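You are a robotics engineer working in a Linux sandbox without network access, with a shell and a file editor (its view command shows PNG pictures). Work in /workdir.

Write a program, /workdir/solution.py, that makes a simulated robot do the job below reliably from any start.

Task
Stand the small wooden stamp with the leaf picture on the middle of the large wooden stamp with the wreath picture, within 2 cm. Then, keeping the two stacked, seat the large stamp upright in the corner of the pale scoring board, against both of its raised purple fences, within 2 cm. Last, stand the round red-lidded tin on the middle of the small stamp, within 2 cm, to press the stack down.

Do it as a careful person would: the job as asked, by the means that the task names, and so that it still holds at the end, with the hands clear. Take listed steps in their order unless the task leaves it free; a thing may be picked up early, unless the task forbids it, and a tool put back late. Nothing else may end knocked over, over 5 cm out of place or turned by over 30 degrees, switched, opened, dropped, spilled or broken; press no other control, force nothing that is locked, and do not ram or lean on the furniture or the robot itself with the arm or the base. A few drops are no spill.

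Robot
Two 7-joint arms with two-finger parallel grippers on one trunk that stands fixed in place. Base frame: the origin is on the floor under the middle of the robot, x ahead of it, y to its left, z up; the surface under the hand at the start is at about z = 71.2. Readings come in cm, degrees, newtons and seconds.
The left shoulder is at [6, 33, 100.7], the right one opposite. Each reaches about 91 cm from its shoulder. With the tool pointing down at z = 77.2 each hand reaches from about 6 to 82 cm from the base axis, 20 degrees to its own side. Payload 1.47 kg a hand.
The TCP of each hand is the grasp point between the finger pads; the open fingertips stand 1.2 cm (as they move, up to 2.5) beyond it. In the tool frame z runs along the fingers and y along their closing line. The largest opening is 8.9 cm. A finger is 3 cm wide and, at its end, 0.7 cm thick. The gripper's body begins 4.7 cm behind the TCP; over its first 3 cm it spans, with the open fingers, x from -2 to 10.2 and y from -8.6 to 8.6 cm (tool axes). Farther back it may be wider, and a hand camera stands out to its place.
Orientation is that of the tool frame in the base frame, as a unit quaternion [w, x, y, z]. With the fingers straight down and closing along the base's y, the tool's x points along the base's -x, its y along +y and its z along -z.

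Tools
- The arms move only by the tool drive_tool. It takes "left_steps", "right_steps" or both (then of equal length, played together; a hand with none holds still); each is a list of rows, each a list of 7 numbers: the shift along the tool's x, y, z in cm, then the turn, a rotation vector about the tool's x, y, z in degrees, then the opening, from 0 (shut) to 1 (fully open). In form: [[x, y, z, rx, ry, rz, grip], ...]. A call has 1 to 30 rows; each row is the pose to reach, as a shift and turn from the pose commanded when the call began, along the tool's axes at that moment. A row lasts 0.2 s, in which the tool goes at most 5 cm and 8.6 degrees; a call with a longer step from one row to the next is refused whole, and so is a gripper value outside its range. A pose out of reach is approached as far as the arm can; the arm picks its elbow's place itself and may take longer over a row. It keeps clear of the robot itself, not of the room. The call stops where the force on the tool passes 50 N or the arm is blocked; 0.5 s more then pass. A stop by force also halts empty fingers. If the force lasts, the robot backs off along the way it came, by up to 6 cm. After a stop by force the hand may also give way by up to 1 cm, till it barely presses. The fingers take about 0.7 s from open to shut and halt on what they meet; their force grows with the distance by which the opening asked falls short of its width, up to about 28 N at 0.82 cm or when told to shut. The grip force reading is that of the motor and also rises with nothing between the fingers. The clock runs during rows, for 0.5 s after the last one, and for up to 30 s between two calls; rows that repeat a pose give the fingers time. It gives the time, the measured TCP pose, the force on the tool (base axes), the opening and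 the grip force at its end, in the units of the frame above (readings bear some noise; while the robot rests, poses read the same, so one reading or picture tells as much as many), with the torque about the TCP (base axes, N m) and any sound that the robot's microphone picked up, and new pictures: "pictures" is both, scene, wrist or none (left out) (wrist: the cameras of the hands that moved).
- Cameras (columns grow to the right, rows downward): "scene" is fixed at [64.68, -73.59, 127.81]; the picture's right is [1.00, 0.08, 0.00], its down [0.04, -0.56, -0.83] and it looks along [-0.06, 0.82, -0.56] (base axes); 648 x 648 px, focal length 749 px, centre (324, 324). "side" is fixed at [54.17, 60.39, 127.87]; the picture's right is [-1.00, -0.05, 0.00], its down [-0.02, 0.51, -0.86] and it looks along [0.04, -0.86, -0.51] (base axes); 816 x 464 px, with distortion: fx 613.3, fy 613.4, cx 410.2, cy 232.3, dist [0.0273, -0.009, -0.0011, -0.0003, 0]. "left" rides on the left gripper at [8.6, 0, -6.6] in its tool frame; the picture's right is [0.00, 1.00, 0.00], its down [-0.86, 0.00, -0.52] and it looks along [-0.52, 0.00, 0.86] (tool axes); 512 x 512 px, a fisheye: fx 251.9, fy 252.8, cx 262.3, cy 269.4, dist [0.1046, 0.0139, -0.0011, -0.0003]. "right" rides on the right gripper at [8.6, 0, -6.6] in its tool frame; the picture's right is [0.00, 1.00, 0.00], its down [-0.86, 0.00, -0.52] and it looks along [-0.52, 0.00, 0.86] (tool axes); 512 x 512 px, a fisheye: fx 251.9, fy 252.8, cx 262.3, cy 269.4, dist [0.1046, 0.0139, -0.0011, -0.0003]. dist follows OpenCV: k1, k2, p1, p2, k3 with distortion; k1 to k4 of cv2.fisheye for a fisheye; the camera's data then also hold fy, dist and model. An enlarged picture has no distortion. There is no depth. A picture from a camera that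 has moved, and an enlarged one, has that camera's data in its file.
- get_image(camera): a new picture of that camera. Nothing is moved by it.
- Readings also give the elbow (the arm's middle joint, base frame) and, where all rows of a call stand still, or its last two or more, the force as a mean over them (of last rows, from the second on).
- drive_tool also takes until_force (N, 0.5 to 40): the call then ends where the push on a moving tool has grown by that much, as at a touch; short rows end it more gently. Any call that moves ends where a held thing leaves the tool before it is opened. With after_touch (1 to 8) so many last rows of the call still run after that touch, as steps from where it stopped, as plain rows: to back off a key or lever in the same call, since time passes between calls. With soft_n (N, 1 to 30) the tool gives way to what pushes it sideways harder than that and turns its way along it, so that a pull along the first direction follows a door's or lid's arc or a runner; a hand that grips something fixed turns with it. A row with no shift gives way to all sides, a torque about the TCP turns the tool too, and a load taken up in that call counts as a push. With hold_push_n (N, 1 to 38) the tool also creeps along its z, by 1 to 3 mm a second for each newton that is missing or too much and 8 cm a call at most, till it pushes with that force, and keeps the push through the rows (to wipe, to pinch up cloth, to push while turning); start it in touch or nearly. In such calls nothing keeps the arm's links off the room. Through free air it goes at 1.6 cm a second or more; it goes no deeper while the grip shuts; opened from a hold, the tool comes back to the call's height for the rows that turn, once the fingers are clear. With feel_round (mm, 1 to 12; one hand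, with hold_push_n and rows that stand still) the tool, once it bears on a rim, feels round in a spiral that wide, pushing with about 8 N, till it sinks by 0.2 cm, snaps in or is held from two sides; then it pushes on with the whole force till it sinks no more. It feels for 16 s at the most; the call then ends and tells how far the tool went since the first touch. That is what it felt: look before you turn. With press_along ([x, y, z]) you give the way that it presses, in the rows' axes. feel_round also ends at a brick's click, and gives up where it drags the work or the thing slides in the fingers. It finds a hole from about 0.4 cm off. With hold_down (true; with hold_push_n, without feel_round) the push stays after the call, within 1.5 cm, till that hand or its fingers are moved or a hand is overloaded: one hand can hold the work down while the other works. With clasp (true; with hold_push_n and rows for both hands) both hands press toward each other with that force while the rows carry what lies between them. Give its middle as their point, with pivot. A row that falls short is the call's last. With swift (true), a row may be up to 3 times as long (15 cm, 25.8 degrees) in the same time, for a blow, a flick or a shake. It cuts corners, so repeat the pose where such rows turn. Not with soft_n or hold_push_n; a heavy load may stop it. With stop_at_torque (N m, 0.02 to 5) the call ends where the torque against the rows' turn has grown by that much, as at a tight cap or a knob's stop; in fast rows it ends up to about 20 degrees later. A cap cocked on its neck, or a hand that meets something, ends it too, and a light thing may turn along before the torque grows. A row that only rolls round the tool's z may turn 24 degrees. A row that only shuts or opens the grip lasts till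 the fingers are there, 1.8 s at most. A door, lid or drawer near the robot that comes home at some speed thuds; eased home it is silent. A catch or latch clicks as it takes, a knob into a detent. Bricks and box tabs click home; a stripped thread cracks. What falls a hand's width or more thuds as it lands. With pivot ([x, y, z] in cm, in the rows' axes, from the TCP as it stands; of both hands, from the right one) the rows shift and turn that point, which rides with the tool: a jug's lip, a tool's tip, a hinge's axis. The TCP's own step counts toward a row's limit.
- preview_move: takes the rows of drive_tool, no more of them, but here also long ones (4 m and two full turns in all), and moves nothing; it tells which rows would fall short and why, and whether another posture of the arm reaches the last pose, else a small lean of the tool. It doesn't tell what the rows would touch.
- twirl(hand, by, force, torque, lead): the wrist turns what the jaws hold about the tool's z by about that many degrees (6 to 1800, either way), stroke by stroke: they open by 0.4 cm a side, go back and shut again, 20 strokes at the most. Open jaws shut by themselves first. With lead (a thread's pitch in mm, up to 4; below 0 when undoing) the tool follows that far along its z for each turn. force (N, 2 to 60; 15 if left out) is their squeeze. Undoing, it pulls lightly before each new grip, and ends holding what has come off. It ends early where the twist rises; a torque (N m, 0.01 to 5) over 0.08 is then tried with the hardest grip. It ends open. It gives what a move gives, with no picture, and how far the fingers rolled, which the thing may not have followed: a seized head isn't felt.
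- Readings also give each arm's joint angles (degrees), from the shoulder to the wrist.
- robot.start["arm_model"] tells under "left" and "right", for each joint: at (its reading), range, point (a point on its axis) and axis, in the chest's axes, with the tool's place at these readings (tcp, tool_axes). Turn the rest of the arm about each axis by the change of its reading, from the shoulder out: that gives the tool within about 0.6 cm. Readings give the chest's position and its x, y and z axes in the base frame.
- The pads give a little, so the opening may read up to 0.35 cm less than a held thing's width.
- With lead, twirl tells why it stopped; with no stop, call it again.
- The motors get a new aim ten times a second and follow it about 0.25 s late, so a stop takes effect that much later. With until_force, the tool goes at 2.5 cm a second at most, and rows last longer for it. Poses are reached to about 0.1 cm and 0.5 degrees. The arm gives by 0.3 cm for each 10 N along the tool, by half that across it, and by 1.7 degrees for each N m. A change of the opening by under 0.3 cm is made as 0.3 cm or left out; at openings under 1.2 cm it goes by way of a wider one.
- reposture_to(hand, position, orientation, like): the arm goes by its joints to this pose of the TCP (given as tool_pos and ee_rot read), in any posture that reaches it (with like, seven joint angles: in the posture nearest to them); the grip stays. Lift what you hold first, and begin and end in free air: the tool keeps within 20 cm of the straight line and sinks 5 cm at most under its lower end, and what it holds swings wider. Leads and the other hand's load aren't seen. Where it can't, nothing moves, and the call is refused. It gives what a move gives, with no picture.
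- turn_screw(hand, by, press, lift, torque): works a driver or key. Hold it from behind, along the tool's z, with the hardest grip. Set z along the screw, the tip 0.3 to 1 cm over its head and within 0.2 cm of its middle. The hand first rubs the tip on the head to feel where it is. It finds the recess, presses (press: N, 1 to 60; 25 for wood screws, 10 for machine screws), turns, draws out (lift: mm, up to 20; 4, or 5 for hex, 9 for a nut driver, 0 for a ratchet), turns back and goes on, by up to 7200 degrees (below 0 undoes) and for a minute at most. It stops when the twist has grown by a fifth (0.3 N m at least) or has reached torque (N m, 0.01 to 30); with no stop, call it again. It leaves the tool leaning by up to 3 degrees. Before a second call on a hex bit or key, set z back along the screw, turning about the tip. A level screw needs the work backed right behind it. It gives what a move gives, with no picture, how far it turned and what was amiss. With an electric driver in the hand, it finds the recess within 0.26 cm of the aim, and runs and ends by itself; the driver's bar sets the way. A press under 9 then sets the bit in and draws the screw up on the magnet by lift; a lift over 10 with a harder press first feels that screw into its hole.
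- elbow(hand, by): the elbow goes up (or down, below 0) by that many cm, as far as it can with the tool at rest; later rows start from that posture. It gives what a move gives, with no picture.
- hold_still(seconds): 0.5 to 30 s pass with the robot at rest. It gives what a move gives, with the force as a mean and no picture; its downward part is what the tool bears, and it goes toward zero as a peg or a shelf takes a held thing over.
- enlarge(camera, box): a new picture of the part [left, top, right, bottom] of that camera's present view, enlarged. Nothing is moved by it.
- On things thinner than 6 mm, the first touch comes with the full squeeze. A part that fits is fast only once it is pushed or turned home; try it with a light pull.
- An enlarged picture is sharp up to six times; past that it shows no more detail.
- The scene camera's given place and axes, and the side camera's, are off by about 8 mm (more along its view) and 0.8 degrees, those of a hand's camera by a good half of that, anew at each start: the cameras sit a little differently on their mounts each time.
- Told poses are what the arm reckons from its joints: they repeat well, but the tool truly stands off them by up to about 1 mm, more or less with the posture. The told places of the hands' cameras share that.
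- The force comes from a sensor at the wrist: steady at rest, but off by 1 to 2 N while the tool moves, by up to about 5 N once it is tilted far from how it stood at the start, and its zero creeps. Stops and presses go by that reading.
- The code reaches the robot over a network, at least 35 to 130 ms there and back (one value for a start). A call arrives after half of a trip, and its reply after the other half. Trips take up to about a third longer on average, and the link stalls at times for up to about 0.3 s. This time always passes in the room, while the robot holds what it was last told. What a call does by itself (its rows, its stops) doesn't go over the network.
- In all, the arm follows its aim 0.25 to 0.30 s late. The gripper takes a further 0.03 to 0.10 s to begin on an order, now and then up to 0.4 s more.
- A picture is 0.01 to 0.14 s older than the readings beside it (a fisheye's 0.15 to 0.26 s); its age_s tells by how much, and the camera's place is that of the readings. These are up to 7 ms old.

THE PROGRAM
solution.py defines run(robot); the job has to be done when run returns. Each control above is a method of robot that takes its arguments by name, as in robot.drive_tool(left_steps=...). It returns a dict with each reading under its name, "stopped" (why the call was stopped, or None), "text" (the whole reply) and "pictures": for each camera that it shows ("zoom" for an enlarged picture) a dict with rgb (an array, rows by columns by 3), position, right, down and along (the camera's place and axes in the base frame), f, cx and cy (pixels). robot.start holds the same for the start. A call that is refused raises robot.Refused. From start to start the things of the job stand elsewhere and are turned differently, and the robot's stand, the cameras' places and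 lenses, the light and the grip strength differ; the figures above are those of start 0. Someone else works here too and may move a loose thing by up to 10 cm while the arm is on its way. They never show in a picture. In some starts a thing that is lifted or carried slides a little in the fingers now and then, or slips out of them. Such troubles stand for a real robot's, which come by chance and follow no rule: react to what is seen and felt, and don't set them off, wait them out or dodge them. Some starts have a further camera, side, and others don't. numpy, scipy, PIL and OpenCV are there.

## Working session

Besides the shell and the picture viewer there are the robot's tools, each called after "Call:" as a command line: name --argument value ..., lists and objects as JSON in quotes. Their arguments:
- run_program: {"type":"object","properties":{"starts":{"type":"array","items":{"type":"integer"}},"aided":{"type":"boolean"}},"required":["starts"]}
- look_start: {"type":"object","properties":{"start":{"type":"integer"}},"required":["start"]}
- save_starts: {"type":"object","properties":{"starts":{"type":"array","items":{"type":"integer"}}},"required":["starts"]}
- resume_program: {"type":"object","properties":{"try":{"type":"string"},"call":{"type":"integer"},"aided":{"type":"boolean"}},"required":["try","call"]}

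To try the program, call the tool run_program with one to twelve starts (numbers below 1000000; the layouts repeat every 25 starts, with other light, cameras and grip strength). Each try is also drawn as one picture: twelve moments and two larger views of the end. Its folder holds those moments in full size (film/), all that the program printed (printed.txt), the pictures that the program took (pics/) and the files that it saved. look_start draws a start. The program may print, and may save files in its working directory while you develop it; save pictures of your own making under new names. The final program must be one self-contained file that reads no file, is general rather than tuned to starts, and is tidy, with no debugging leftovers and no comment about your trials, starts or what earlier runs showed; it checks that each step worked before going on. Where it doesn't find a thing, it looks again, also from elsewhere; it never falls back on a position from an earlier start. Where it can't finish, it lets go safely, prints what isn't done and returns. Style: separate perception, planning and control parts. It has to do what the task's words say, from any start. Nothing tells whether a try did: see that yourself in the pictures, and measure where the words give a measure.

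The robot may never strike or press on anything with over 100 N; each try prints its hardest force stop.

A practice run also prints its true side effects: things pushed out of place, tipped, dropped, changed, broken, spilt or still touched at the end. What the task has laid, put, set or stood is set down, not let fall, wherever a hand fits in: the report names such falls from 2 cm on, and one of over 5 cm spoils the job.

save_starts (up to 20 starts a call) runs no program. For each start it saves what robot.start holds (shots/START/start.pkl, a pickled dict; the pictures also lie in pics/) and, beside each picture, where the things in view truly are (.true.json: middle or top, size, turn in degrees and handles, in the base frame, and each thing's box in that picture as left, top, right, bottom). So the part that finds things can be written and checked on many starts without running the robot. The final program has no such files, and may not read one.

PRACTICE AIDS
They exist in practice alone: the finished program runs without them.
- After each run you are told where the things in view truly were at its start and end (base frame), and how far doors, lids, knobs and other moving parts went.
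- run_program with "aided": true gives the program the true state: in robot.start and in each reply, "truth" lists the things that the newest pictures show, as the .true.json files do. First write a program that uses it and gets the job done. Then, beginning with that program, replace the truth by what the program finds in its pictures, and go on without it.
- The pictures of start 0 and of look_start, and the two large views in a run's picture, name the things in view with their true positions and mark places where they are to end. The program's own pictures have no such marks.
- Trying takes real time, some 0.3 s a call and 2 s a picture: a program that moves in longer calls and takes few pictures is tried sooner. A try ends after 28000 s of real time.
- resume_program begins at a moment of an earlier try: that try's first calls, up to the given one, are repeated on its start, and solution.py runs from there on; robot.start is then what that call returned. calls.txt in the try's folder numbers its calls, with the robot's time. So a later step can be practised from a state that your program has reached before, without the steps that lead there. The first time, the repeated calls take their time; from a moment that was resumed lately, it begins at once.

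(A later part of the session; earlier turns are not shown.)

```bash
cd /workdir; ls; ls dev; wc -l dev/p*.py dev/hook.py; cat dev/build.sh
```

```text
dev
pics
runs
shots
solution.py
start0
a2.py
aided_v1.py
b1.py
b2.py
b3.py
build.sh
calls.py
cam.py
clean.py
clut.py
crops.py
ev2.py
events.py
fit_shapes.py
fits.pkl
hook.py
hue.py
k2.py
k3.py
kin.py
lg.py
logm.py
m.png
m2.png
mont.py
obs.pkl
p0_head.py
p1_perc.py
p2_plan.py
p3_ctrl.py
resid.py
sheet.py
sheet_right_0.png
sheet_scene_0.png
sheet_scene_12.png
summ.py
t1.py
t2.py
t3.py
table.py
tr.py
x1.py
  145 dev/p0_head.py
  488 dev/p1_perc.py
  284 dev/p2_plan.py
  381 dev/p3_ctrl.py
   57 dev/hook.py
 1355 total
#!/bin/sh
cd /workdir/dev
cat p0_head.py p1_perc.py p2_plan.py p3_ctrl.py > clean.py
if [ "$1" = clean ]; then cp clean.py ../solution.py; else cat clean.py hook.py $2 > ../solution.py; fi
python -c "exec(open('/workdir/solution.py').read())" && wc -l clean.py
```

```bash
cd /workdir; cat dev/p0_head.py dev/p1_perc.py
```

```text
"""Stack two stamps, seat the stack in the scoring board's corner and weigh it down with the tin.

Lengths are in cm and angles in degrees; places are in the robot's base frame.
"""

from contextlib import contextmanager, suppress
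from dataclasses import dataclass, replace
from functools import lru_cache
from itertools import cycle, product

import cv2
import numpy as np
from scipy import ndimage
from scipy.optimize import least_squares
from scipy.spatial.transform import Rotation

UP = np.array([0.0, 0.0, 1.0])
DESK_Z = 71.2
WORK_AREA = ((39.0, 100.0), (-56.0, 40.0))

LEAF, WREATH, TIN, BOARD = "leaf stamp", "wreath stamp", "tin", "scoring board"

# Half sizes about each thing's middle. The board's x points to its long fence, its y to the short.
HALF = {
    BOARD: np.array([7.0, 9.5, 0.6]),
    WREATH: np.array([2.3, 2.3, 1.2]),
    LEAF: np.array([1.8, 1.8, 1.2]),
    TIN: np.array([3.1, 3.1, 1.85]),
}
STAMP_HEIGHT = 2.4
FENCE_HEIGHT = 0.5
FENCE_CORNER = np.array([5.6, 7.9])


class Setback(Exception):
    """A step went wrong in a way that a new look and a new try may mend."""


class Impasse(Exception):
    """The job can't be finished."""


# --------------------------------------------------------------------------------------------------
# Geometry
# --------------------------------------------------------------------------------------------------

def wrap(angle, period=360.0):
    return (angle + period / 2) % period - period / 2


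def turn_about(axis, angle):
    return Rotation.from_rotvec(np.radians(angle) * np.asarray(axis, float)).as_matrix()


def bearing(vector):
    return float(np.degrees(np.arctan2(vector[1], vector[0])))


def lean(direction):
    """The angle between a direction and straight up."""
    return float(np.degrees(np.arctan2(np.hypot(direction[0], direction[1]), direction[2])))


def gap(a, b):
    return float(np.linalg.norm(a - b))


def gap_xy(a, b):
    return float(np.hypot(a[0] - b[0], a[1] - b[1]))


def circle(radius, angles):
    return radius * np.column_stack([np.cos(np.radians(angles)), np.sin(np.radians(angles))])


def at_height(points, z):
    return np.insert(points, 2, z, axis=-1)


def lattice(*axes):
    return np.stack(np.meshgrid(*axes, indexing="ij"), axis=-1)


@dataclass(frozen=True, eq=False)
class Pose:
    """A frame: its origin, and its axes as the columns of a matrix."""

    pos: np.ndarray
    rot: np.ndarray

    @staticmethod
    def level(pos, yaw):
        return Pose(np.array(pos, float), turn_about(UP, yaw))

    @property
    def yaw(self):
        return bearing(self.rot[:, 0])

    def to_base(self, points):
        return points @ self.rot.T + self.pos

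    def to_local(self, points):
        return (points - self.pos) @ self.rot

    def shifted(self, shift):
        return Pose(self.pos + shift, self.rot)

    def at_height(self, z):
        return self.shifted((z - self.pos[2]) * UP)

    def inverse(self):
        return Pose(-self.pos @ self.rot, self.rot.T)

    def __matmul__(self, other):
        return Pose(self.to_base(other.pos), self.rot @ other.rot)

    def turn_to(self, other):
        """The rotation vector, in this frame's axes, that turns it into the other."""
        return np.degrees(Rotation.from_matrix(self.rot.T @ other.rot).as_rotvec())

    def toward(self, other, share):
        return Pose(self.pos + share * (other.pos - self.pos),
                    self.rot @ turn_about(self.turn_to(other), share))


def footprint(kind):
    if kind == TIN:
        return circle(HALF[TIN][0], np.arange(0, 360, 15))
    return np.array([(1, 1), (-1, 1), (-1, -1), (1, -1)]) * HALF[kind][:2]


@lru_cache
def body(kind):
    """Points along the edges of a thing's top and bottom, in its own frame."""
    corners = footprint(kind)
    edge = np.linspace(corners, np.roll(corners, 1, axis=0), 1 if kind == TIN else 4, endpoint=False)
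    return np.vstack([at_height(edge.reshape(-1, 2), sign * HALF[kind][2]) for sign in (-1, 1)])


def fences():
    """The outline of the board's two fences."""
    (x, y, _), (inner_x, inner_y) = HALF[BOARD], FENCE_CORNER
    return np.array([(x, -y), (x, y), (-x, y), (-x, inner_y), (inner_x, inner_y), (inner_x, -y)])


# --------------------------------------------------------------------------------------------------
# Perception
# --------------------------------------------------------------------------------------------------

SYMMETRY = {BOARD: 360.0, WREATH: 360.0 / 7, LEAF: 180.0, TIN: 360.0}
SEARCH_YAWS = {BOARD: range(0, 360, 6), WREATH: range(0, 51, 9), LEAF: range(0, 180, 12), TIN: [0]}
SEARCH_LEVELS = {BOARD: [0.0], WREATH: [0.6], LEAF: [0.6, 3.0], TIN: [0.6, 3.0, 6.0]}
WREATH_RADIUS = 1.12
CELL = 0.5
DESK_GRID = lattice(*(np.arange(low, high, CELL) for low, high in WORK_AREA))


class View:
    """A picture of a hand's fisheye camera. `mount` corrects the camera's told place and axes."""

    def __init__(self, picture, mount):
        self.picture = picture
        told = Pose(np.array(picture["position"], float),
                    np.column_stack([picture[axis] for axis in ("right", "down", "along")]))
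        self.camera = told @ Pose(mount[:3], turn_about(mount[3:], 1.0))

    def project(self, points):
        lens = self.picture
        x, y, z = np.moveaxis(self.camera.to_local(points), -1, 0)
        radius = np.hypot(x, y) + 1e-9
        angle = np.minimum(np.arctan2(radius, z), 1.5)
        scale = angle * np.polyval([*lens["dist"][::-1], 1.0], angle ** 2) / radius
        return np.stack([lens["f"] * scale * x + lens["cx"],
                         lens["fy"] * scale * y + lens["cy"]], axis=-1)

    def shows(self, pixels):
        height, width = self.picture["rgb"].shape[:2]
        return ((pixels > 2) & (pixels < [width - 3, height - 3])).all(axis=-1)

    def shows_clear(self, pixels):
        """Whether the pixels lie in the lens's circle and clear of the open fingers and the palm."""
        x, y = np.moveaxis(pixels / self.picture["rgb"].shape[1::-1] - 0.5, -1, 0)
        return self.shows(pixels) & (np.hypot(x, y) < 0.58) & (y < np.where(np.abs(x) < 0.13, 0.35, 0.1))

    def colours(self, blur):
        return np.moveaxis(cv2.GaussianBlur(self.picture["rgb"].astype(np.float32), (0, 0), blur), -1, 0)

    def yellowness(self):
        red, _, blue = self.colours(0.6)
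        return (red - blue) / (red + blue + 10)

    def slant(self, point):
        """How far from straight down the camera looks at the point."""
        return lean(self.camera.pos - point)

    def silhouette(self, kind, pose):
        mask = np.zeros(self.picture["rgb"].shape[:2], np.float32)
        hull = cv2.convexHull(self.project(pose.to_base(body(kind))).astype(np.float32))
        return cv2.fillConvexPoly(mask, np.round(16 * hull).astype(np.int32), 1.0, shift=4)


def sample(image, pixels):
    pixels = pixels.astype(np.float32)
    return cv2.remap(image, pixels[..., 0], pixels[..., 1], cv2.INTER_LINEAR,
                     borderMode=cv2.BORDER_REPLICATE)


def logarithmic(image):
    """Evens out light and shade; the sign stays."""
    return np.sign(image) * np.log(np.abs(image) + 5)


def marking_image(kind, view):
    """A picture in which this thing's marking is brighter than what is around it."""
    if kind == BOARD:
        _, green, blue = view.colours(0.8)
        return (blue - green) / (blue + green + 12)
    green = view.picture["rgb"][..., 1].astype(np.float32)
    return green if kind == TIN else -green


@lru_cache
def marking(kind):
    """The anticlockwise outlines of what marks a thing's top: fences, dots, leaf or label."""
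    if kind == BOARD:
        return [np.vstack([np.linspace(a, b, int(gap_xy(a, b) / 0.3), endpoint=False)
                           for a, b in zip(fences(), np.roll(fences(), -1, axis=0))])]
    if kind == WREATH:
        return [middle + circle(0.425, np.arange(0, 360, 20))
                for middle in circle(WREATH_RADIUS, np.arange(7) * SYMMETRY[WREATH])]
    if kind == LEAF:
        across, along = circle(1.0, np.arange(0, 360, 5)).T
        return [np.column_stack([0.645 * across * np.abs(across) ** 0.63 + 0.39 * along, 1.3 * along])]
    return [circle(2.52, np.arange(0, 360, 5))]


def marking_height(kind):
    return HALF[kind][2] + (FENCE_HEIGHT if kind == BOARD else 0.0)


@lru_cache
def edge_model(kind):
    """Points on the clean stretches of the marking's edge, and the outward normals there."""
    points, normals = [], []
    for outline in marking(kind):
        ahead, behind = (np.roll(outline, step, axis=0) - outline for step in (-1, 1))
        bend = np.abs(wrap(np.array([bearing(a) - bearing(-b) for a, b in zip(ahead, behind)])))
        unclean = ndimage.maximum_filter1d(bend > 30, 3, mode="wrap")
        tangent = (ahead - behind) / np.linalg.norm(ahead - behind, axis=1, keepdims=True)
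        normal = tangent[:, ::-1] * [1, -1]
        if kind == WREATH:
            unclean |= np.abs(normal @ outline.mean(axis=0)) < 0.55 * WREATH_RADIUS
        points.append(outline[~unclean])
        normals.append(normal[~unclean])
    return at_height(np.vstack(points), marking_height(kind)), at_height(np.vstack(normals), 0.0)


@lru_cache(maxsize=None)
def template(kind, yaw, cell):
    """The marking as seen from above, less its mean, and the disc around it that is compared."""
    radius = np.hypot(*HALF[BOARD][:2]) + 1 if kind == BOARD else 0.96 * HALF[kind][0]
    size, fine = 2 * int(radius / cell + 1) + 1, 4

    def paint(outlines):
        canvas = np.zeros((size * fine, size * fine), np.float32)
        for outline in outlines:
            spots = (outline @ turn_about(UP, yaw)[:2, :2].T)[:, ::-1] * fine / cell
            cv2.fillPoly(canvas, [np.round(16 * (spots + (size * fine - 1) / 2)).astype(np.int32)],
                         1.0, shift=4)
        return cv2.resize(canvas, (size, size), interpolation=cv2.INTER_AREA)

    mark, disc = paint(marking(kind)), paint([circle(radius, np.arange(0, 360, 10))])
    mark = (mark - mark.sum() / disc.sum()) * disc
    return mark / np.sqrt((mark ** 2).sum() * disc.sum()), disc / disc.sum()


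def candidates(kind, view, image, z, area):
    """The few poses, with the middle at height z, whose template fits the picture best."""
    cell = 0.5 if kind == BOARD else 0.17
    spots = lattice(*(np.arange(low - HALF[kind][1], high + HALF[kind][1], cell) for low, high in area))
    plan = sample(image, view.project(at_height(spots, z + marking_height(kind))))
    plan, noise = (np.clip(plan, 0.1, 0.35), 0.02) if kind == BOARD else (logarithmic(plan), 0.15)
    mean, square = (cv2.filter2D(p, -1, template(kind, 0, cell)[1]) for p in (plan, plan * plan))
    scores = np.array([cv2.filter2D(plan, -1, template(kind, yaw, cell)[0]) for yaw in SEARCH_YAWS[kind]])
    best = scores.max(axis=0) / np.sqrt(np.maximum(square - mean * mean, 0) + noise ** 2)
    for _ in range(3):
        i, j = np.unravel_index(best.argmax(), best.shape)
        if best[i, j] < 0.5:
            break
        yield Pose.level([*spots[i, j], z], SEARCH_YAWS[kind][scores[:, i, j].argmax()])
        best[np.linalg.norm(spots - spots[i, j], axis=-1) < HALF[kind][0]] = 0


@dataclass(frozen=True, eq=False)
class Sighting:
    """A thing found in a picture: its pose, and the edge pixels that the pose was fitted to."""

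    kind: str
    view: View
    pose: Pose
    points: np.ndarray
    pixels: np.ndarray
    normals: np.ndarray
    contrast: float

    def errors(self, pose, view):
        return ((view.project(pose.to_base(self.points)) - self.pixels) * self.normals).sum(axis=1)

    @property
    def distance(self):
        return float(np.linalg.norm(self.pose.pos - self.view.camera.pos))

    @property
    def quality(self):
        """The share of the marking's edge that shows where the pose puts it."""
        errors = self.errors(self.pose, self.view)
        slack = 0.45 + (0.08 if self.kind == BOARD else 0.03) * self.view.picture["f"] / self.distance
        return float((np.abs(errors - np.median(errors)) < slack).sum() / len(edge_model(self.kind)[0]))

    def standing_on(self, z):
        """The pose slid along the line of sight till the thing's foot is at height z."""
        sight = self.pose.pos + marking_height(self.kind) * UP - self.view.camera.pos
        return self.pose.shifted(sight * (z + HALF[self.kind][2] - self.pose.pos[2]) / sight[2])


def trace_edges(kind, view, image, pose, reach):
    """Looks for the marking's edge within `reach` cm of where the pose puts it."""
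    points, normals = edge_model(kind)
    if kind == BOARD:
        flank_shows = ((pose.to_local(view.camera.pos) - points) * normals).sum(axis=1) > 0
        points = points - FENCE_HEIGHT * flank_shows[:, None] * UP
    pixels, beside, outside = (view.project(pose.to_base(points + 0.05 * offset))
                               for offset in (0, np.cross(UP, normals), normals))
    tangent = beside - pixels
    tangent /= np.linalg.norm(tangent, axis=1, keepdims=True) + 1e-9
    across = tangent[:, ::-1] * [1, -1]
    scale = ((outside - pixels) * across).sum(axis=1) / 0.05
    across *= np.sign(scale)[:, None]
    limit = np.clip(reach * np.median(np.abs(scale)), 2.0, 20.0)
    steps = np.arange(-limit - 2, limit + 2.01, 0.5)
    line = pixels[:, None] + steps[:, None] * across[:, None]
    profile = np.mean([sample(image, line + k * tangent[:, None]) for k in (-0.7, 0, 0.7)], axis=0)
    fall = -ndimage.gaussian_filter1d(profile, 1.5, axis=1, order=1, mode="nearest")
    rows, peak = np.arange(len(points)), 4 + fall[:, 4:-4].argmax(axis=1)
    before, at, after = (fall[rows, peak + k] for k in (-1, 0, 1))
    offset = steps[peak] + 0.25 * (before - after) / np.minimum(before - 2 * at + after, -1e-9)
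    inner, outer = profile[rows, peak - 4], profile[rows, peak + 4]
    contrast = (inner - outer) / (1.0 if kind == BOARD else np.abs(inner + outer) + 10)
    good = (at >= np.maximum(before, after)) & (contrast > 0.1) & view.shows(pixels)
    if good.sum() < 12:
        return None
    return Sighting(kind, view, pose, points[good], (pixels + offset[:, None] * across)[good],
                    across[good], float(np.median(contrast[good])))


def nudged(pose, change):
    return Pose(pose.pos + change[:3], turn_about(UP, change[3]) @ pose.rot)


def fit_edges(kind, view, image, pose):
    """Refines place and yaw. A common offset of all edge pixels takes up the picture's blur."""
    z = pose.pos[2]
    z_weight, blur_weight = {BOARD: (100, 1), WREATH: (0.3, 1), LEAF: (0.3, 3), TIN: (0.3, 100)}[kind]
    for reach in np.array([0.3, 0.2, 0.1]) * (3 if kind == BOARD else 1):
        seen = trace_edges(kind, view, image, pose, reach)
        if seen is None:
            return None

        def errors(x, seen=seen):
            return np.r_[seen.errors(nudged(seen.pose, x), view) + x[4],
                         z_weight * (seen.pose.pos[2] + x[2] - z), blur_weight * x[4], x[3] / 100]

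        pose = nudged(pose, least_squares(errors, np.zeros(5), loss="soft_l1", f_scale=0.3, max_nfev=25).x)
    return replace(seen, pose=pose)


def rim(half, z):
    """Points along the four sides of a square."""
    side = np.column_stack([np.full(12, half), np.linspace(-0.87, 0.87, 12) * half, np.full(12, z)])
    return np.vstack([side @ turn_about(UP, angle) for angle in range(0, 360, 90)])


def rim_steps(view, poses):
    """For poses of the wreath stamp: how clearly paler or yellower wood ends at its top's rim."""
    inner, outer = (view.project(np.array([pose.to_base(rim(half, HALF[WREATH][2])) for pose in poses]))
                    for half in (2.16, 2.44))
    steps = [sample(image, inner) - sample(image, outer)
             for image in (np.log(view.colours(0.6)[1] + 5), 2 * view.yellowness())]
    return np.clip(np.max(steps, axis=0) / 0.25, -1, 1), inner


def square_up(seen):
    """Of the seven turns that fit the wreath's dots, takes the one that fits the block's sides."""
    turns = [turn_about(UP, k * SYMMETRY[WREATH]) for k in range(7)]
    poses = [Pose(seen.pose.pos, seen.pose.rot @ turn) for turn in turns]
    best = rim_steps(seen.view, poses)[0].mean(axis=1).argmax()
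    return replace(seen, pose=poses[best], points=seen.points @ turns[best])


def convincing(seen, guess):
    if seen.kind == BOARD:
        unmoved = guess is not None and gap_xy(seen.pose.pos, guess.pos) < 1
        return seen.quality > (0.5 if unmoved else 0.72) and seen.view.slant(seen.pose.pos) < 62
    if seen.distance > 42 or seen.view.slant(seen.pose.pos + HALF[seen.kind][2] * UP) > 54:
        return False
    if seen.kind == LEAF:
        face = at_height(circle(1.55, np.arange(0, 360, 10)), marking_height(LEAF))
        wood = sample(seen.view.yellowness(), seen.view.project(seen.pose.to_base(face))[None]) > 0.05
        return seen.quality > 0.88 and seen.contrast > 0.34 and wood.mean() > 0.9
    return seen.quality > 0.7 and seen.contrast > 0.34


def find(kind, view, heights, area=WORK_AREA, guess=None):
    """The best sighting of a thing whose middle is near one of these heights, or None."""
    image = marking_image(kind, view)
    trials = [pose for z in heights for pose in candidates(kind, view, image, z, area)]
    fits = [fit_edges(kind, view, image, pose) for pose in trials + ([guess] if guess else [])]
    fits = [seen for seen in fits if seen and convincing(seen, guess)
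            and min(heights) - 2.5 < seen.pose.pos[2] < max(heights) + 2.5]
    if not fits:
        return None
    best = max(fits, key=lambda seen: seen.quality + seen.contrast)
    return square_up(best) if kind == WREATH else best


def find_covered_wreath(view, leaf):
    """Finds the wreath stamp by what shows of its rim around the leaf stamp, seen from above."""
    covered = view.silhouette(LEAF, leaf)
    pose = leaf.shifted(-STAMP_HEIGHT * UP)
    for shifts, turns in ((np.arange(-11, 12) * 0.2, np.arange(-45, 45, 7.5)),
                          (np.arange(-3, 4) * 0.06, np.arange(-6, 7, 2.0))):
        poses = [nudged(pose, np.array([x, y, 0, turn])) for x, y, turn in product(shifts, shifts, turns)]
        steps, pixels = rim_steps(view, poses)
        hidden = sample(covered, pixels)
        scores = (steps * (1 - hidden) + 0.45 * hidden).mean(axis=1)
        pose = poses[scores.argmax()]
    return pose, scores.max()


class Face:
    """A picture in which to look for a thing's marked top or, with `sole`, for a stamp's red rubber."""

    def __init__(self, kind, view, sole):
        self.kind, self.view, self.sign = kind, view, -1 if sole else 1
        half = HALF[kind]
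        if sole:
            red, green, blue = view.colours(0.8) + 5
            self.image = 2 * np.log(red / np.maximum(green, blue))
            self.probes = np.vstack([rim(half[0] - 0.15 + step, -half[2])[1::3] for step in (-0.25, 0.25)])
        else:
            self.image = cv2.GaussianBlur(logarithmic(marking_image(kind, view)), (0, 0), 0.8)
            points, normals = (part[1::3] for part in edge_model(kind))
            self.probes = np.vstack([points + step * normals for step in (-0.25, 0.25)])

    def blobs(self):
        """Points on the lines of sight to the few blobs that stand out most."""
        cell, half = 0.15, HALF[self.kind][0]
        spots = at_height(lattice(*(np.arange(low, high, cell) for low, high in WORK_AREA)), DESK_Z + 2.4)
        pixels = self.view.project(spots)
        size = int((1.7 if self.sign > 0 and self.kind != TIN else 2.4 * half) / cell)
        peaks = cv2.morphologyEx(sample(self.image, pixels), cv2.MORPH_TOPHAT, np.ones((size, size)))
        peaks = cv2.GaussianBlur(peaks, (0, 0), 0.45 * half / cell)
        found = ((peaks == ndimage.maximum_filter(peaks, 11)) & self.view.shows_clear(pixels)
                 & (np.linalg.norm(spots - self.view.camera.pos, axis=-1) < 40))
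        return spots[found][np.argsort(-peaks[found])[:8]]

    def facing(self, places, turns):
        sight = self.view.camera.pos - places
        return self.sign * (turns[:, :, 2] * sight).sum(axis=1) / np.linalg.norm(sight, axis=1)

    def agreement(self, places, turns):
        """For many poses: above zero where the face shows as it should, zero where it can't show."""
        weight = np.clip(2 * self.facing(places, turns) - 0.3, 0, 1)
        pixels = self.view.project(places[:, None] + self.probes @ turns.transpose(0, 2, 1))
        values = sample(self.image, pixels)
        inside, outside = np.split(values, 2, axis=1)
        match = (inside - outside).mean(axis=1) / 2 / np.sqrt(values.var(axis=1) + 0.15 ** 2)
        return weight * self.view.shows_clear(pixels).all(axis=1) * np.maximum(match - 0.6, -0.2)


def find_toppled(kind, views, floor_under):
    """A thing that leans, lies on its side or is upside down, as a pose whose x is level; or None."""
    faces = [Face(kind, view, sole) for view in views for sole in ([False] if kind == TIN else [False, True])]

    def resting(states):
        """States are x, y, the height of the foot, and the yaw, pitch and roll."""
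        turns = Rotation.from_euler("ZXZ", states[:, 3:], degrees=True).as_matrix()
        return at_height(states[:, :2], states[:, 2] + (turns[:, 2] @ body(kind).T).max(axis=1)), turns

    def best(states):
        poses = resting(states)
        scores = sum(face.agreement(*poses) for face in faces)
        return scores.max(), states[scores.argmax()]

    trials = []
    for face in faces:
        rolls = [0] if face.sign < 0 or kind == TIN else range(0, 180 if kind == LEAF else 360, 90)
        for blob in face.blobs():
            feet, sight = floor_under(blob) + STAMP_HEIGHT * np.arange(2), blob - face.view.camera.pos
            states = lattice([blob[0]], [blob[1]], feet, range(0, 360, 15), range(0, 181, 18), rolls)
            states = states.reshape(-1, 6)[face.facing(*resting(states.reshape(-1, 6))) > 0.3]
            places, turns = resting(states)
            offset = places + face.sign * HALF[kind][2] * turns[:, :, 2] - blob
            states[:, :2] += (offset[:, 2:] / sight[2] * sight - offset)[:, :2]
            trials.append(best(states))
    steps = np.arange(-2, 3)
    nearby = lattice(0.2 * steps, 0.2 * steps, [0], 6 * steps, 6 * steps, [0]).reshape(-1, 6)
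    trials = sorted(trials, key=lambda trial: -trial[0])[:5]
    for scale in (1.0, 1.0, 0.5, 0.25):
        trials = [best(state + scale * nearby) for _, state in trials]
    score, state = max(trials, key=lambda trial: trial[0], default=(0.0, None))
    if score < 0.2:
        return None
    places, turns = resting(state[None] * [1, 1, 1, 1, 1, 0])
    return Pose(places[0], turns[0])


def calibrate(sightings, feet):
    """The correction of the camera's mount under which its pictures agree on where things stand."""
    places, agreeing = {}, []
    for kind in dict.fromkeys(seen.kind for seen in sightings):
        poses = {seen: seen.standing_on(feet[kind]) for seen in sightings if seen.kind == kind}
        groups = [[seen for seen in poses if gap_xy(poses[seen].pos, pose.pos) < 2.5]
                  for pose in poses.values()]
        group = max(groups, key=len)
        places[kind] = poses[group[0]]
        agreeing += group

    def errors(x):
        changes = dict(zip(places, np.insert(x[6:].reshape(-1, 3), 2, 0.0, axis=1)))
        parts = [0.7 * x[:6], x[6:] / 100]
        for seen in agreeing:
            place = places[seen.kind]
            yaw = seen.pose.yaw + wrap(place.yaw - seen.pose.yaw, SYMMETRY[seen.kind])
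            miss = seen.errors(nudged(Pose.level(place.pos, yaw), changes[seen.kind]),
                               View(seen.view.picture, x[:6]))
            parts.append((miss - np.median(miss)) * 4 / np.sqrt(len(miss)))
        return np.concatenate(parts)

    return least_squares(errors, np.zeros(6 + 3 * len(places)), loss="soft_l1", f_scale=0.3, max_nfev=40).x[:6]


def map_clutter(views, things):
    """How high other things stand: the space through which no picture shows the bare desk."""
    levels = DESK_Z + np.arange(0.5, 9.0)
    on_desk, on_other = np.zeros((2, len(levels), *DESK_GRID.shape[:2]))
    for view in views:
        red, green, blue = view.colours(1.5) + 4
        tint = np.log(np.stack([red / green, blue / green, green ** 0.2], axis=-1))
        hidden = cv2.dilate(sum((view.silhouette(*thing) for thing in things.items()), 0 * green),
                            np.ones((11, 11)))
        pixels = [view.project(at_height(DESK_GRID, z)) for z in levels]
        clear = np.array([(sample(hidden, p) == 0) & view.shows_clear(p) for p in pixels])
        desk = np.median(sample(tint, pixels[0])[clear[0]], axis=0)
        unlike = cv2.morphologyEx(np.linalg.norm(tint - desk, axis=-1), cv2.MORPH_CLOSE, np.ones((7, 7)))
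        other = np.array([sample(unlike, p) > 0.2 for p in pixels])
        on_desk += clear & ~other
        on_other += clear & other
    solid = (on_other > 0) & (on_desk == 0)
    patches, count = ndimage.label(ndimage.binary_opening(solid[0], np.ones((3, 3))))
    heights = np.zeros(patches.shape)
    for patch in (patches == k + 1 for k in range(count)):
        heights[patch] = np.cumprod(solid[:, patch].mean(axis=1) > 0.7).sum()
    return heights


class World:
    """Where the things of the job were last seen, and which of them have to be looked for."""

    def __init__(self):
        self.poses = {}
        self.unsure = set(HALF)
        self.toppled = set()
        self.clutter = np.zeros(DESK_GRID.shape[:2])

    def foot(self, kind):
        return self.poses[kind].to_base(body(kind))[:, 2].min() if kind in self.poses else DESK_Z

    def floor_under(self, point):
        board = self.poses.get(BOARD)
        on_board = board and (np.abs(board.to_local(point)) < HALF[BOARD])[:2].all()
        return DESK_Z + (2 * HALF[BOARD][2] if on_board else 0.0)

    def is_raised(self, kind):
        """Whether the thing was seen standing on another."""
        return kind not in self.unsure and self.foot(kind) > self.floor_under(self.poses[kind].pos) + 1.7

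    def resting_pose(self, seen, known):
        """Takes the height from the desk, the board and the stamps wherever one of them fits."""
        if seen.kind == BOARD:
            return seen.pose
        foot, doubt = seen.pose.pos[2] - HALF[seen.kind][2], 0.4 + (seen.distance / 30) ** 2
        if (known and seen.distance > 28 and abs(foot - self.foot(seen.kind)) < doubt
                and gap_xy(seen.standing_on(self.foot(seen.kind)).pos, known.pos) < 0.6):
            return known
        for level in self.floor_under(seen.pose.pos) + STAMP_HEIGHT * np.arange(len(SEARCH_LEVELS[seen.kind])):
            if foot < level + doubt:
                return seen.standing_on(level)
        return seen.pose

    def update(self, view, carried=()):
        """Takes in a picture and returns the things it shows. Carried ones are sought in the hand."""
        seen = set()
        for kind, half in HALF.items():
            known = None if kind in self.toppled else self.poses.get(kind)
            if kind in carried:
                heights, area = known.pos[2] - np.arange(0, 2.5, 0.6), known.pos[:2, None] + [-1.5, 1.5]
            else:
                heights, area = DESK_Z + half[2] + np.array(SEARCH_LEVELS[kind]), WORK_AREA
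            sighting = find(kind, view, heights, area, known)
            if sighting:
                self.poses[kind] = sighting.pose if kind in carried else self.resting_pose(sighting, known)
                seen.add(kind)
        self.unsure -= seen
        if LEAF in seen and WREATH not in seen and not carried and self.is_raised(LEAF):
            leaf = self.poses[LEAF]
            if view.slant(leaf.pos) < 12 and view.camera.pos[2] > leaf.pos[2] + 18:
                wreath, score = find_covered_wreath(view, leaf)
                if score > 0.55:
                    self.poses[WREATH] = wreath
                    seen.add(WREATH)
        self.unsure -= seen
        self.toppled -= seen
        return seen

    def update_toppled(self, kind, views):
        """Looks for the thing in any posture in several pictures, and tells whether they show it."""
        pose = find_toppled(kind, views, self.floor_under)
        if pose:
            self.poses[kind] = pose
            self.toppled.add(kind)
        return bool(pose)
```

```bash
cd /workdir; cat dev/p2_plan.py
```

```text
# --------------------------------------------------------------------------------------------------
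# Planning
# --------------------------------------------------------------------------------------------------

STEPS = {
    LEAF: "stand the leaf stamp on the wreath stamp",
    WREATH: "seat the stack in the corner of the scoring board",
    TIN: "stand the tin on the leaf stamp",
}
SUPPORT = {LEAF: WREATH, WREATH: BOARD, TIN: LEAF}
TOLERANCE = {LEAF: 1.2, WREATH: 0.9, TIN: 1.2}
TOP_DOWN = (TIN, LEAF, WREATH, BOARD)

SIDES = {"right": -1.0, "left": 1.0}
CAMERA = np.array([8.6, 0.0, -6.6])
FULL_OPENING = 8.87
TILTS = range(-25, 61, 5)
FINGER_ROOM = 0.9       # beside a thing, for each open finger
FINGER_GAP = 0.75       # between the fingertips and what the thing stands on; it clears the fences
FENCE_ROOM = 0.7        # the stack lands this far off both fences
OTHER_ARM = 15.0        # the cost of changing arms
UNFIT = 1000.0          # the cost of a pose out of reach


def goal_of(world, kind):
    below = SUPPORT[kind]
    offset = FENCE_CORNER - HALF[WREATH][:2] if kind == WREATH else np.zeros(2)
    return world.poses[below] @ Pose.level([*offset, HALF[below][2] + HALF[kind][2]], 0.0)


def landing_place(kind, goal):
    return goal.shifted(goal.rot @ [-FENCE_ROOM, -FENCE_ROOM, 0.0]) if kind == WREATH else goal


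def in_place(world, kind):
    if not {kind, SUPPORT[kind]} <= set(world.poses) - world.toppled:
        return False
    pos, goal = world.poses[kind].pos, goal_of(world, kind).pos
    return gap_xy(pos, goal) < TOLERANCE[kind] and abs(pos[2] - goal[2]) < 0.9


def steps_left(world):
    return [kind for kind in STEPS if kind in world.unsure or not in_place(world, kind)]


def missing(world):
    """The things to look for, without those that may be hidden under another."""
    hidden = {LEAF, WREATH} if world.is_raised(TIN) else {WREATH} if world.is_raised(LEAF) else set()
    return [kind for kind in TOP_DOWN if kind in world.unsure - hidden]


def hindrance(world):
    """The thing that has to be put aside, and upright, before the next step; or None."""
    for kind in TOP_DOWN:
        if kind in world.toppled - world.unsure:
            return kind
    if world.is_raised(TIN):
        return TIN
    if world.is_raised(LEAF) and WREATH in world.unsure:
        return LEAF
    if world.unsure:
        raise Impasse(f"the {' and the '.join(sorted(world.unsure))} can't be found")
    step = steps_left(world)[0]
    return TIN if step == WREATH and gap_xy(world.poses[TIN].pos, goal_of(world, step).pos) < 8.5 else None


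def load_of(world, kind):
    """What is lifted with this thing, from the bottom up."""
    return [WREATH, LEAF] if kind == WREATH and WREATH not in world.toppled else [kind]


class Relief:
    """How high things stand on the desk, without the one that is handled and what it carries."""

    def __init__(self, world, handled=None):
        heights = DESK_Z + world.clutter
        parts = [pose.to_base(body(kind)) for kind, pose in world.poses.items()
                 if kind not in load_of(world, handled)]
        parts = [(cv2.convexHull(part[:, :2].astype(np.float32))[:, 0], part[:, 2].max()) for part in parts]
        if BOARD in world.poses:
            tops = world.poses[BOARD].to_base(at_height(fences(), marking_height(BOARD)))
            parts.append((tops[:, :2], tops[0, 2]))
        for outline, top in parts:
            corners = np.round(16 * (outline - DESK_GRID[0, 0])[:, ::-1] / CELL).astype(np.int32)
            heights = np.maximum(heights, top * cv2.fillPoly(np.zeros(heights.shape), [corners], 1.0, shift=4))
        self.heights = {berth: ndimage.maximum_filter(heights, size=2 * berth + 1) for berth in (0, 2)}

    def headroom(self, points, wide=True):
        """How far the points keep above what is under them or, with `wide`, within a cm of that."""
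        cells = np.round((points[:, :2] - DESK_GRID[0, 0]) / CELL).astype(int)
        i, j = np.clip(cells, 0, np.array(DESK_GRID.shape[:2]) - 1).T
        return float((points[:, 2] - self.heights[2 if wide else 0][i, j]).min())


@lru_cache
def tool_axes(heading, tilt):
    """The hand leaning by `tilt` from straight down, with its camera toward `heading`."""
    return turn_about(UP, heading) @ turn_about([0, 1, 0], -tilt) @ np.diag([1.0, -1.0, -1.0])


def shoulder(side):
    return np.array([6.0, 33.0 * SIDES[side], 100.7])


def reach_to_spare(side, tool):
    """How much farther the arm could stretch; its last wrist joint is offset by 7.6 cm."""
    axis = tool.rot[:, 2]
    wrist = tool.pos - 24.7 * axis - shoulder(side)
    return 64.55 - np.hypot(wrist @ axis, np.linalg.norm(np.cross(wrist, axis)) - 7.6)


def fingertip(opening):
    """How far the fingertips stand beyond the TCP; they swing forward as they shut."""
    return np.sqrt(5.5 ** 2 - (3.55 - (FULL_OPENING - opening) / 2) ** 2) - 3.0


@lru_cache
def hand_shape(opening):
    """Points that fill the fingers, their links, the palm, its box and the camera, in the tool frame."""
    tip, inner = fingertip(opening), opening / 2
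    halves = [((-1.5, 1.5), (inner, inner + 1.0), (tip - 3.6, tip)),
              ((-2.0, 2.0), (inner, inner + 4.2), (-7.7, tip - 3.6)),
              ((-2.0, 2.0), (0.0, 6.0), (-7.7, -4.7)),
              ((-4.2, 0.0), (0.0, 4.5), (-18.0, -7.7)),
              ((-5.8, -4.2), (0.0, 2.0), (-12.3, -8.3)),
              ((2.0, 10.2), (0.0, 4.0), (-7.7, -4.7))]
    half = np.vstack([lattice(*(np.linspace(a, b, int(b - a) + 2) for a, b in box)).reshape(-1, 3)
                      for box in halves])
    return np.vstack([half, half * [1, -1, 1]])


def width_across(kind, turn):
    """The size, along the fingers' closing line, of a thing that is turned so in the tool frame."""
    return 2 * HALF[kind][np.abs(turn[1]).argmax()]


@dataclass(frozen=True, eq=False)
class Grip:
    """A way to hold a thing: its pose in the tool frame, and the hand's tilt to take and to leave it."""

    kind: str
    side: str
    hold: Pose
    tilt: float
    last_tilt: float

    @staticmethod
    def centred(kind, side, turn, tilt, last_tilt):
        """The fingers reach down as far as they may, and the part of the pads that bears is centred."""
        tip = fingertip(width_across(kind, turn))
        pad = lattice(np.linspace(-1.5, 1.5, 13), [0.0], tip - np.linspace(0, 3.6, 15)).reshape(-1, 3)
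        edges, (ahead, _, up), last_up = body(kind) @ turn.T, tool_axes(0, tilt), tool_axes(0, last_tilt)[2]
        middle = ((pad @ up).min() - FINGER_GAP - (edges @ up).min()) * up
        middle += (pad[pad @ up < ((middle + edges) @ up).max()] @ ahead).mean() * ahead
        middle -= max(0.0, FINGER_GAP + ((middle + edges) @ last_up).min() - (pad @ last_up).min()) * last_up
        return Grip(kind, side, Pose(middle, turn), tilt, last_tilt)

    @property
    def width(self):
        return width_across(self.kind, self.hold.rot)

    def tool_pose(self, thing, heading):
        """The tool that holds the thing at this pose; for a stamp, the heading is squared to it."""
        if self.kind != TIN:
            heading += wrap(thing.yaw - heading, 90)
        axes = tool_axes(heading, self.tilt)
        return Pose(thing.pos - axes @ self.hold.pos, axes)

    def shape(self):
        """Points of the hand and of its load, in the tool frame."""
        load = np.vstack([body(self.kind), body(self.kind) * [0.5, 0.5, 1.0]])
        return np.vstack([hand_shape(self.width), self.hold.to_base(load)])

    def strain(self, tool, relief):
        """The cost of a turned wrist, of a stretched arm and of little room around the hand."""
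        swing = wrap(tool.yaw - bearing(tool.pos - shoulder(self.side)))
        spare = reach_to_spare(self.side, tool)
        points = tool.to_base(hand_shape(self.width + 2 * FINGER_ROOM))
        return ((swing / 45) ** 2 + 2 * max(0.0, 2 - spare) + UNFIT * (spare < 0.2)
                + 30 * max(0.0, -relief.headroom(points, wide=False)) + max(0.0, 0.2 - relief.headroom(points)))

    def easiest(self, thing, relief, tried=()):
        """The cost and the tool pose of the easiest way to hold a level thing."""
        outward = bearing(thing.pos - shoulder(self.side))
        tools = [self.tool_pose(thing, outward + swing) for swing in range(-90, 91, 15)]
        return cheapest((self.strain(tool, relief) + repeat_cost(tool, tried), tool) for tool in tools)


def cheapest(options):
    return min(options, key=lambda option: option[0])


def repeat_cost(tool, tried):
    """A grip that has been tried at the same place before is less likely to work."""
    return 3.0 * sum(np.linalg.norm(tool.pos - other.pos) < 1.5 and abs(wrap(tool.yaw - other.yaw)) < 30
                     for other in tried)


def plan_step(world, kind, side_in_use, tried):
    """The grip for a step of the job, and the tool poses at the thing and at its goal."""
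    relief, options = Relief(world, kind), []
    for side, tilt in product(SIDES, range(15, TILTS.stop, TILTS.step)):
        grip = Grip.centred(kind, side, tool_axes(0, tilt).T, tilt, tilt)
        take_cost, take = grip.easiest(world.poses[kind], relief, tried)
        leave_cost, leave = grip.easiest(goal_of(world, kind), relief)
        cost = take_cost + leave_cost + ((tilt - 30) / 20) ** 2 + OTHER_ARM * (side != side_in_use)
        options.append((cost, grip, take, leave))
    cost, *plan = cheapest(options)
    if cost >= UNFIT:
        raise Impasse(f"no arm reaches both the {kind} and its place")
    return plan


def awry(axes):
    """The cost of leaving a thing with these axes: it should rest on a face, best on its bottom."""
    return lean(axes[:, 2]) / 5 + (np.degrees(np.arccos(min(1.0, np.abs(axes[2]).max()))) / 6) ** 2


def plan_aside(world, kind, side_in_use, tried):
    """The grip that puts a thing aside and turns it toward upright, and the tool poses at both ends."""
    thing, relief, options = world.poses[kind], Relief(world, kind), []
    is_round = kind == TIN and lean(thing.rot[:, 2]) < 30
    for side, swing, tilt in product(SIDES, range(0, 360, 30 if is_round else 90), TILTS):
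        turn = tool_axes(thing.yaw + swing, tilt).T @ thing.rot
        cost, last_tilt = min((awry(tool_axes(0, last) @ turn) + abs(last - 30) / 100, last) for last in TILTS)
        grip = Grip.centred(kind, side, turn, tilt, last_tilt)
        take = grip.tool_pose(thing, thing.yaw + swing)
        cost += grip.strain(take, relief) + repeat_cost(take, tried) + OTHER_ARM * (side != side_in_use)
        options.append((cost + abs(tilt - 30) / 100, grip, take))
    cost, grip, take = cheapest(options)
    if cost >= UNFIT:
        raise Impasse(f"no arm reaches the {kind}")
    return grip, take, plan_free_spot(world, grip)


def plan_free_spot(world, grip):
    """The tool pose that leaves the held thing on the nearest bare spot within easy reach."""
    thing, relief = world.poses[grip.kind], Relief(world, grip.kind)
    grip, base = replace(grip, tilt=grip.last_tilt), shoulder(grip.side)[:2]
    height = -(body(grip.kind) @ grip.hold.rot.T @ tool_axes(0, grip.tilt)[2]).min()
    surround = np.vstack([circle(radius, np.arange(0, 360, 20)) for radius in (1.5, 3.0, 4.5, 6.0)])
    spots = [spot for spot in DESK_GRID[24::4, 30:-30:4].reshape(-1, 2) if gap_xy(spot, base) < 60]
    for spot in sorted(spots, key=lambda spot: gap_xy(spot, thing.pos)):
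        if relief.headroom(at_height(spot + surround, DESK_Z)) > -0.1:
            cost, tool = grip.easiest(Pose.level([*spot, DESK_Z + height], bearing(spot - base)), relief)
            if cost < 2:
                return tool
    raise Impasse("there is no free spot on the desk")


def plan_route(start, end, shape, relief, margin):
    """Poses from start to end, raised where the shape would not clear things by the margin."""
    count = int(max(np.linalg.norm(end.pos - start.pos), np.linalg.norm(start.turn_to(end)) / 5)) + 2
    line = [start.toward(end, share) for share in np.linspace(0, 1, count)]
    least = ndimage.maximum_filter1d([pose.pos[2] + margin - relief.headroom(pose.to_base(shape))
                                      for pose in line], 3, mode="nearest")
    heights = np.maximum(least, [pose.pos[2] for pose in line])
    heights = np.minimum(np.maximum.accumulate(heights), np.maximum.accumulate(heights[::-1])[::-1])
    return [pose.shifted((z - pose.pos[2]) * UP) for pose, z in zip(line, heights)]


def viewpoint(side, spot, ahead=0.0, aside=0.0):
    """The hand with its camera above the spot and off by so much, or as near to that as it reaches."""
    heading = bearing(spot - shoulder(side))
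    for back, more_tilt in product(range(0, 60, 3), (0, 10, 20, 30)):
        axes = tool_axes(heading, min(30 - ahead, 40) + more_tilt)
        tool = Pose(spot + turn_about(UP, heading) @ [ahead - back, aside, 20.0] - axes @ CAMERA, axes)
        if reach_to_spare(side, tool) > 1:
            break
    return tool


def views_around(side, spot):
    return [viewpoint(side, spot, *offset) for offset in ((-3, -17), (-18, 0), (-3, 17), (15, 0), (0, 0))]


def survey_poses(side):
    """Views over the desk from several heights and sides."""
    views = [(56, 14, 92, -90, 0), (54, 28, 92, 0, 30), (70, 18, 90, 10, 35), (60, 6, 84, 0, 50),
             (54, -8, 90, -30, 35)]
    return [Pose(np.array([x, SIDES[side] * y, z]), tool_axes(SIDES[side] * heading, tilt))
            for x, y, z, heading, tilt in views]
```

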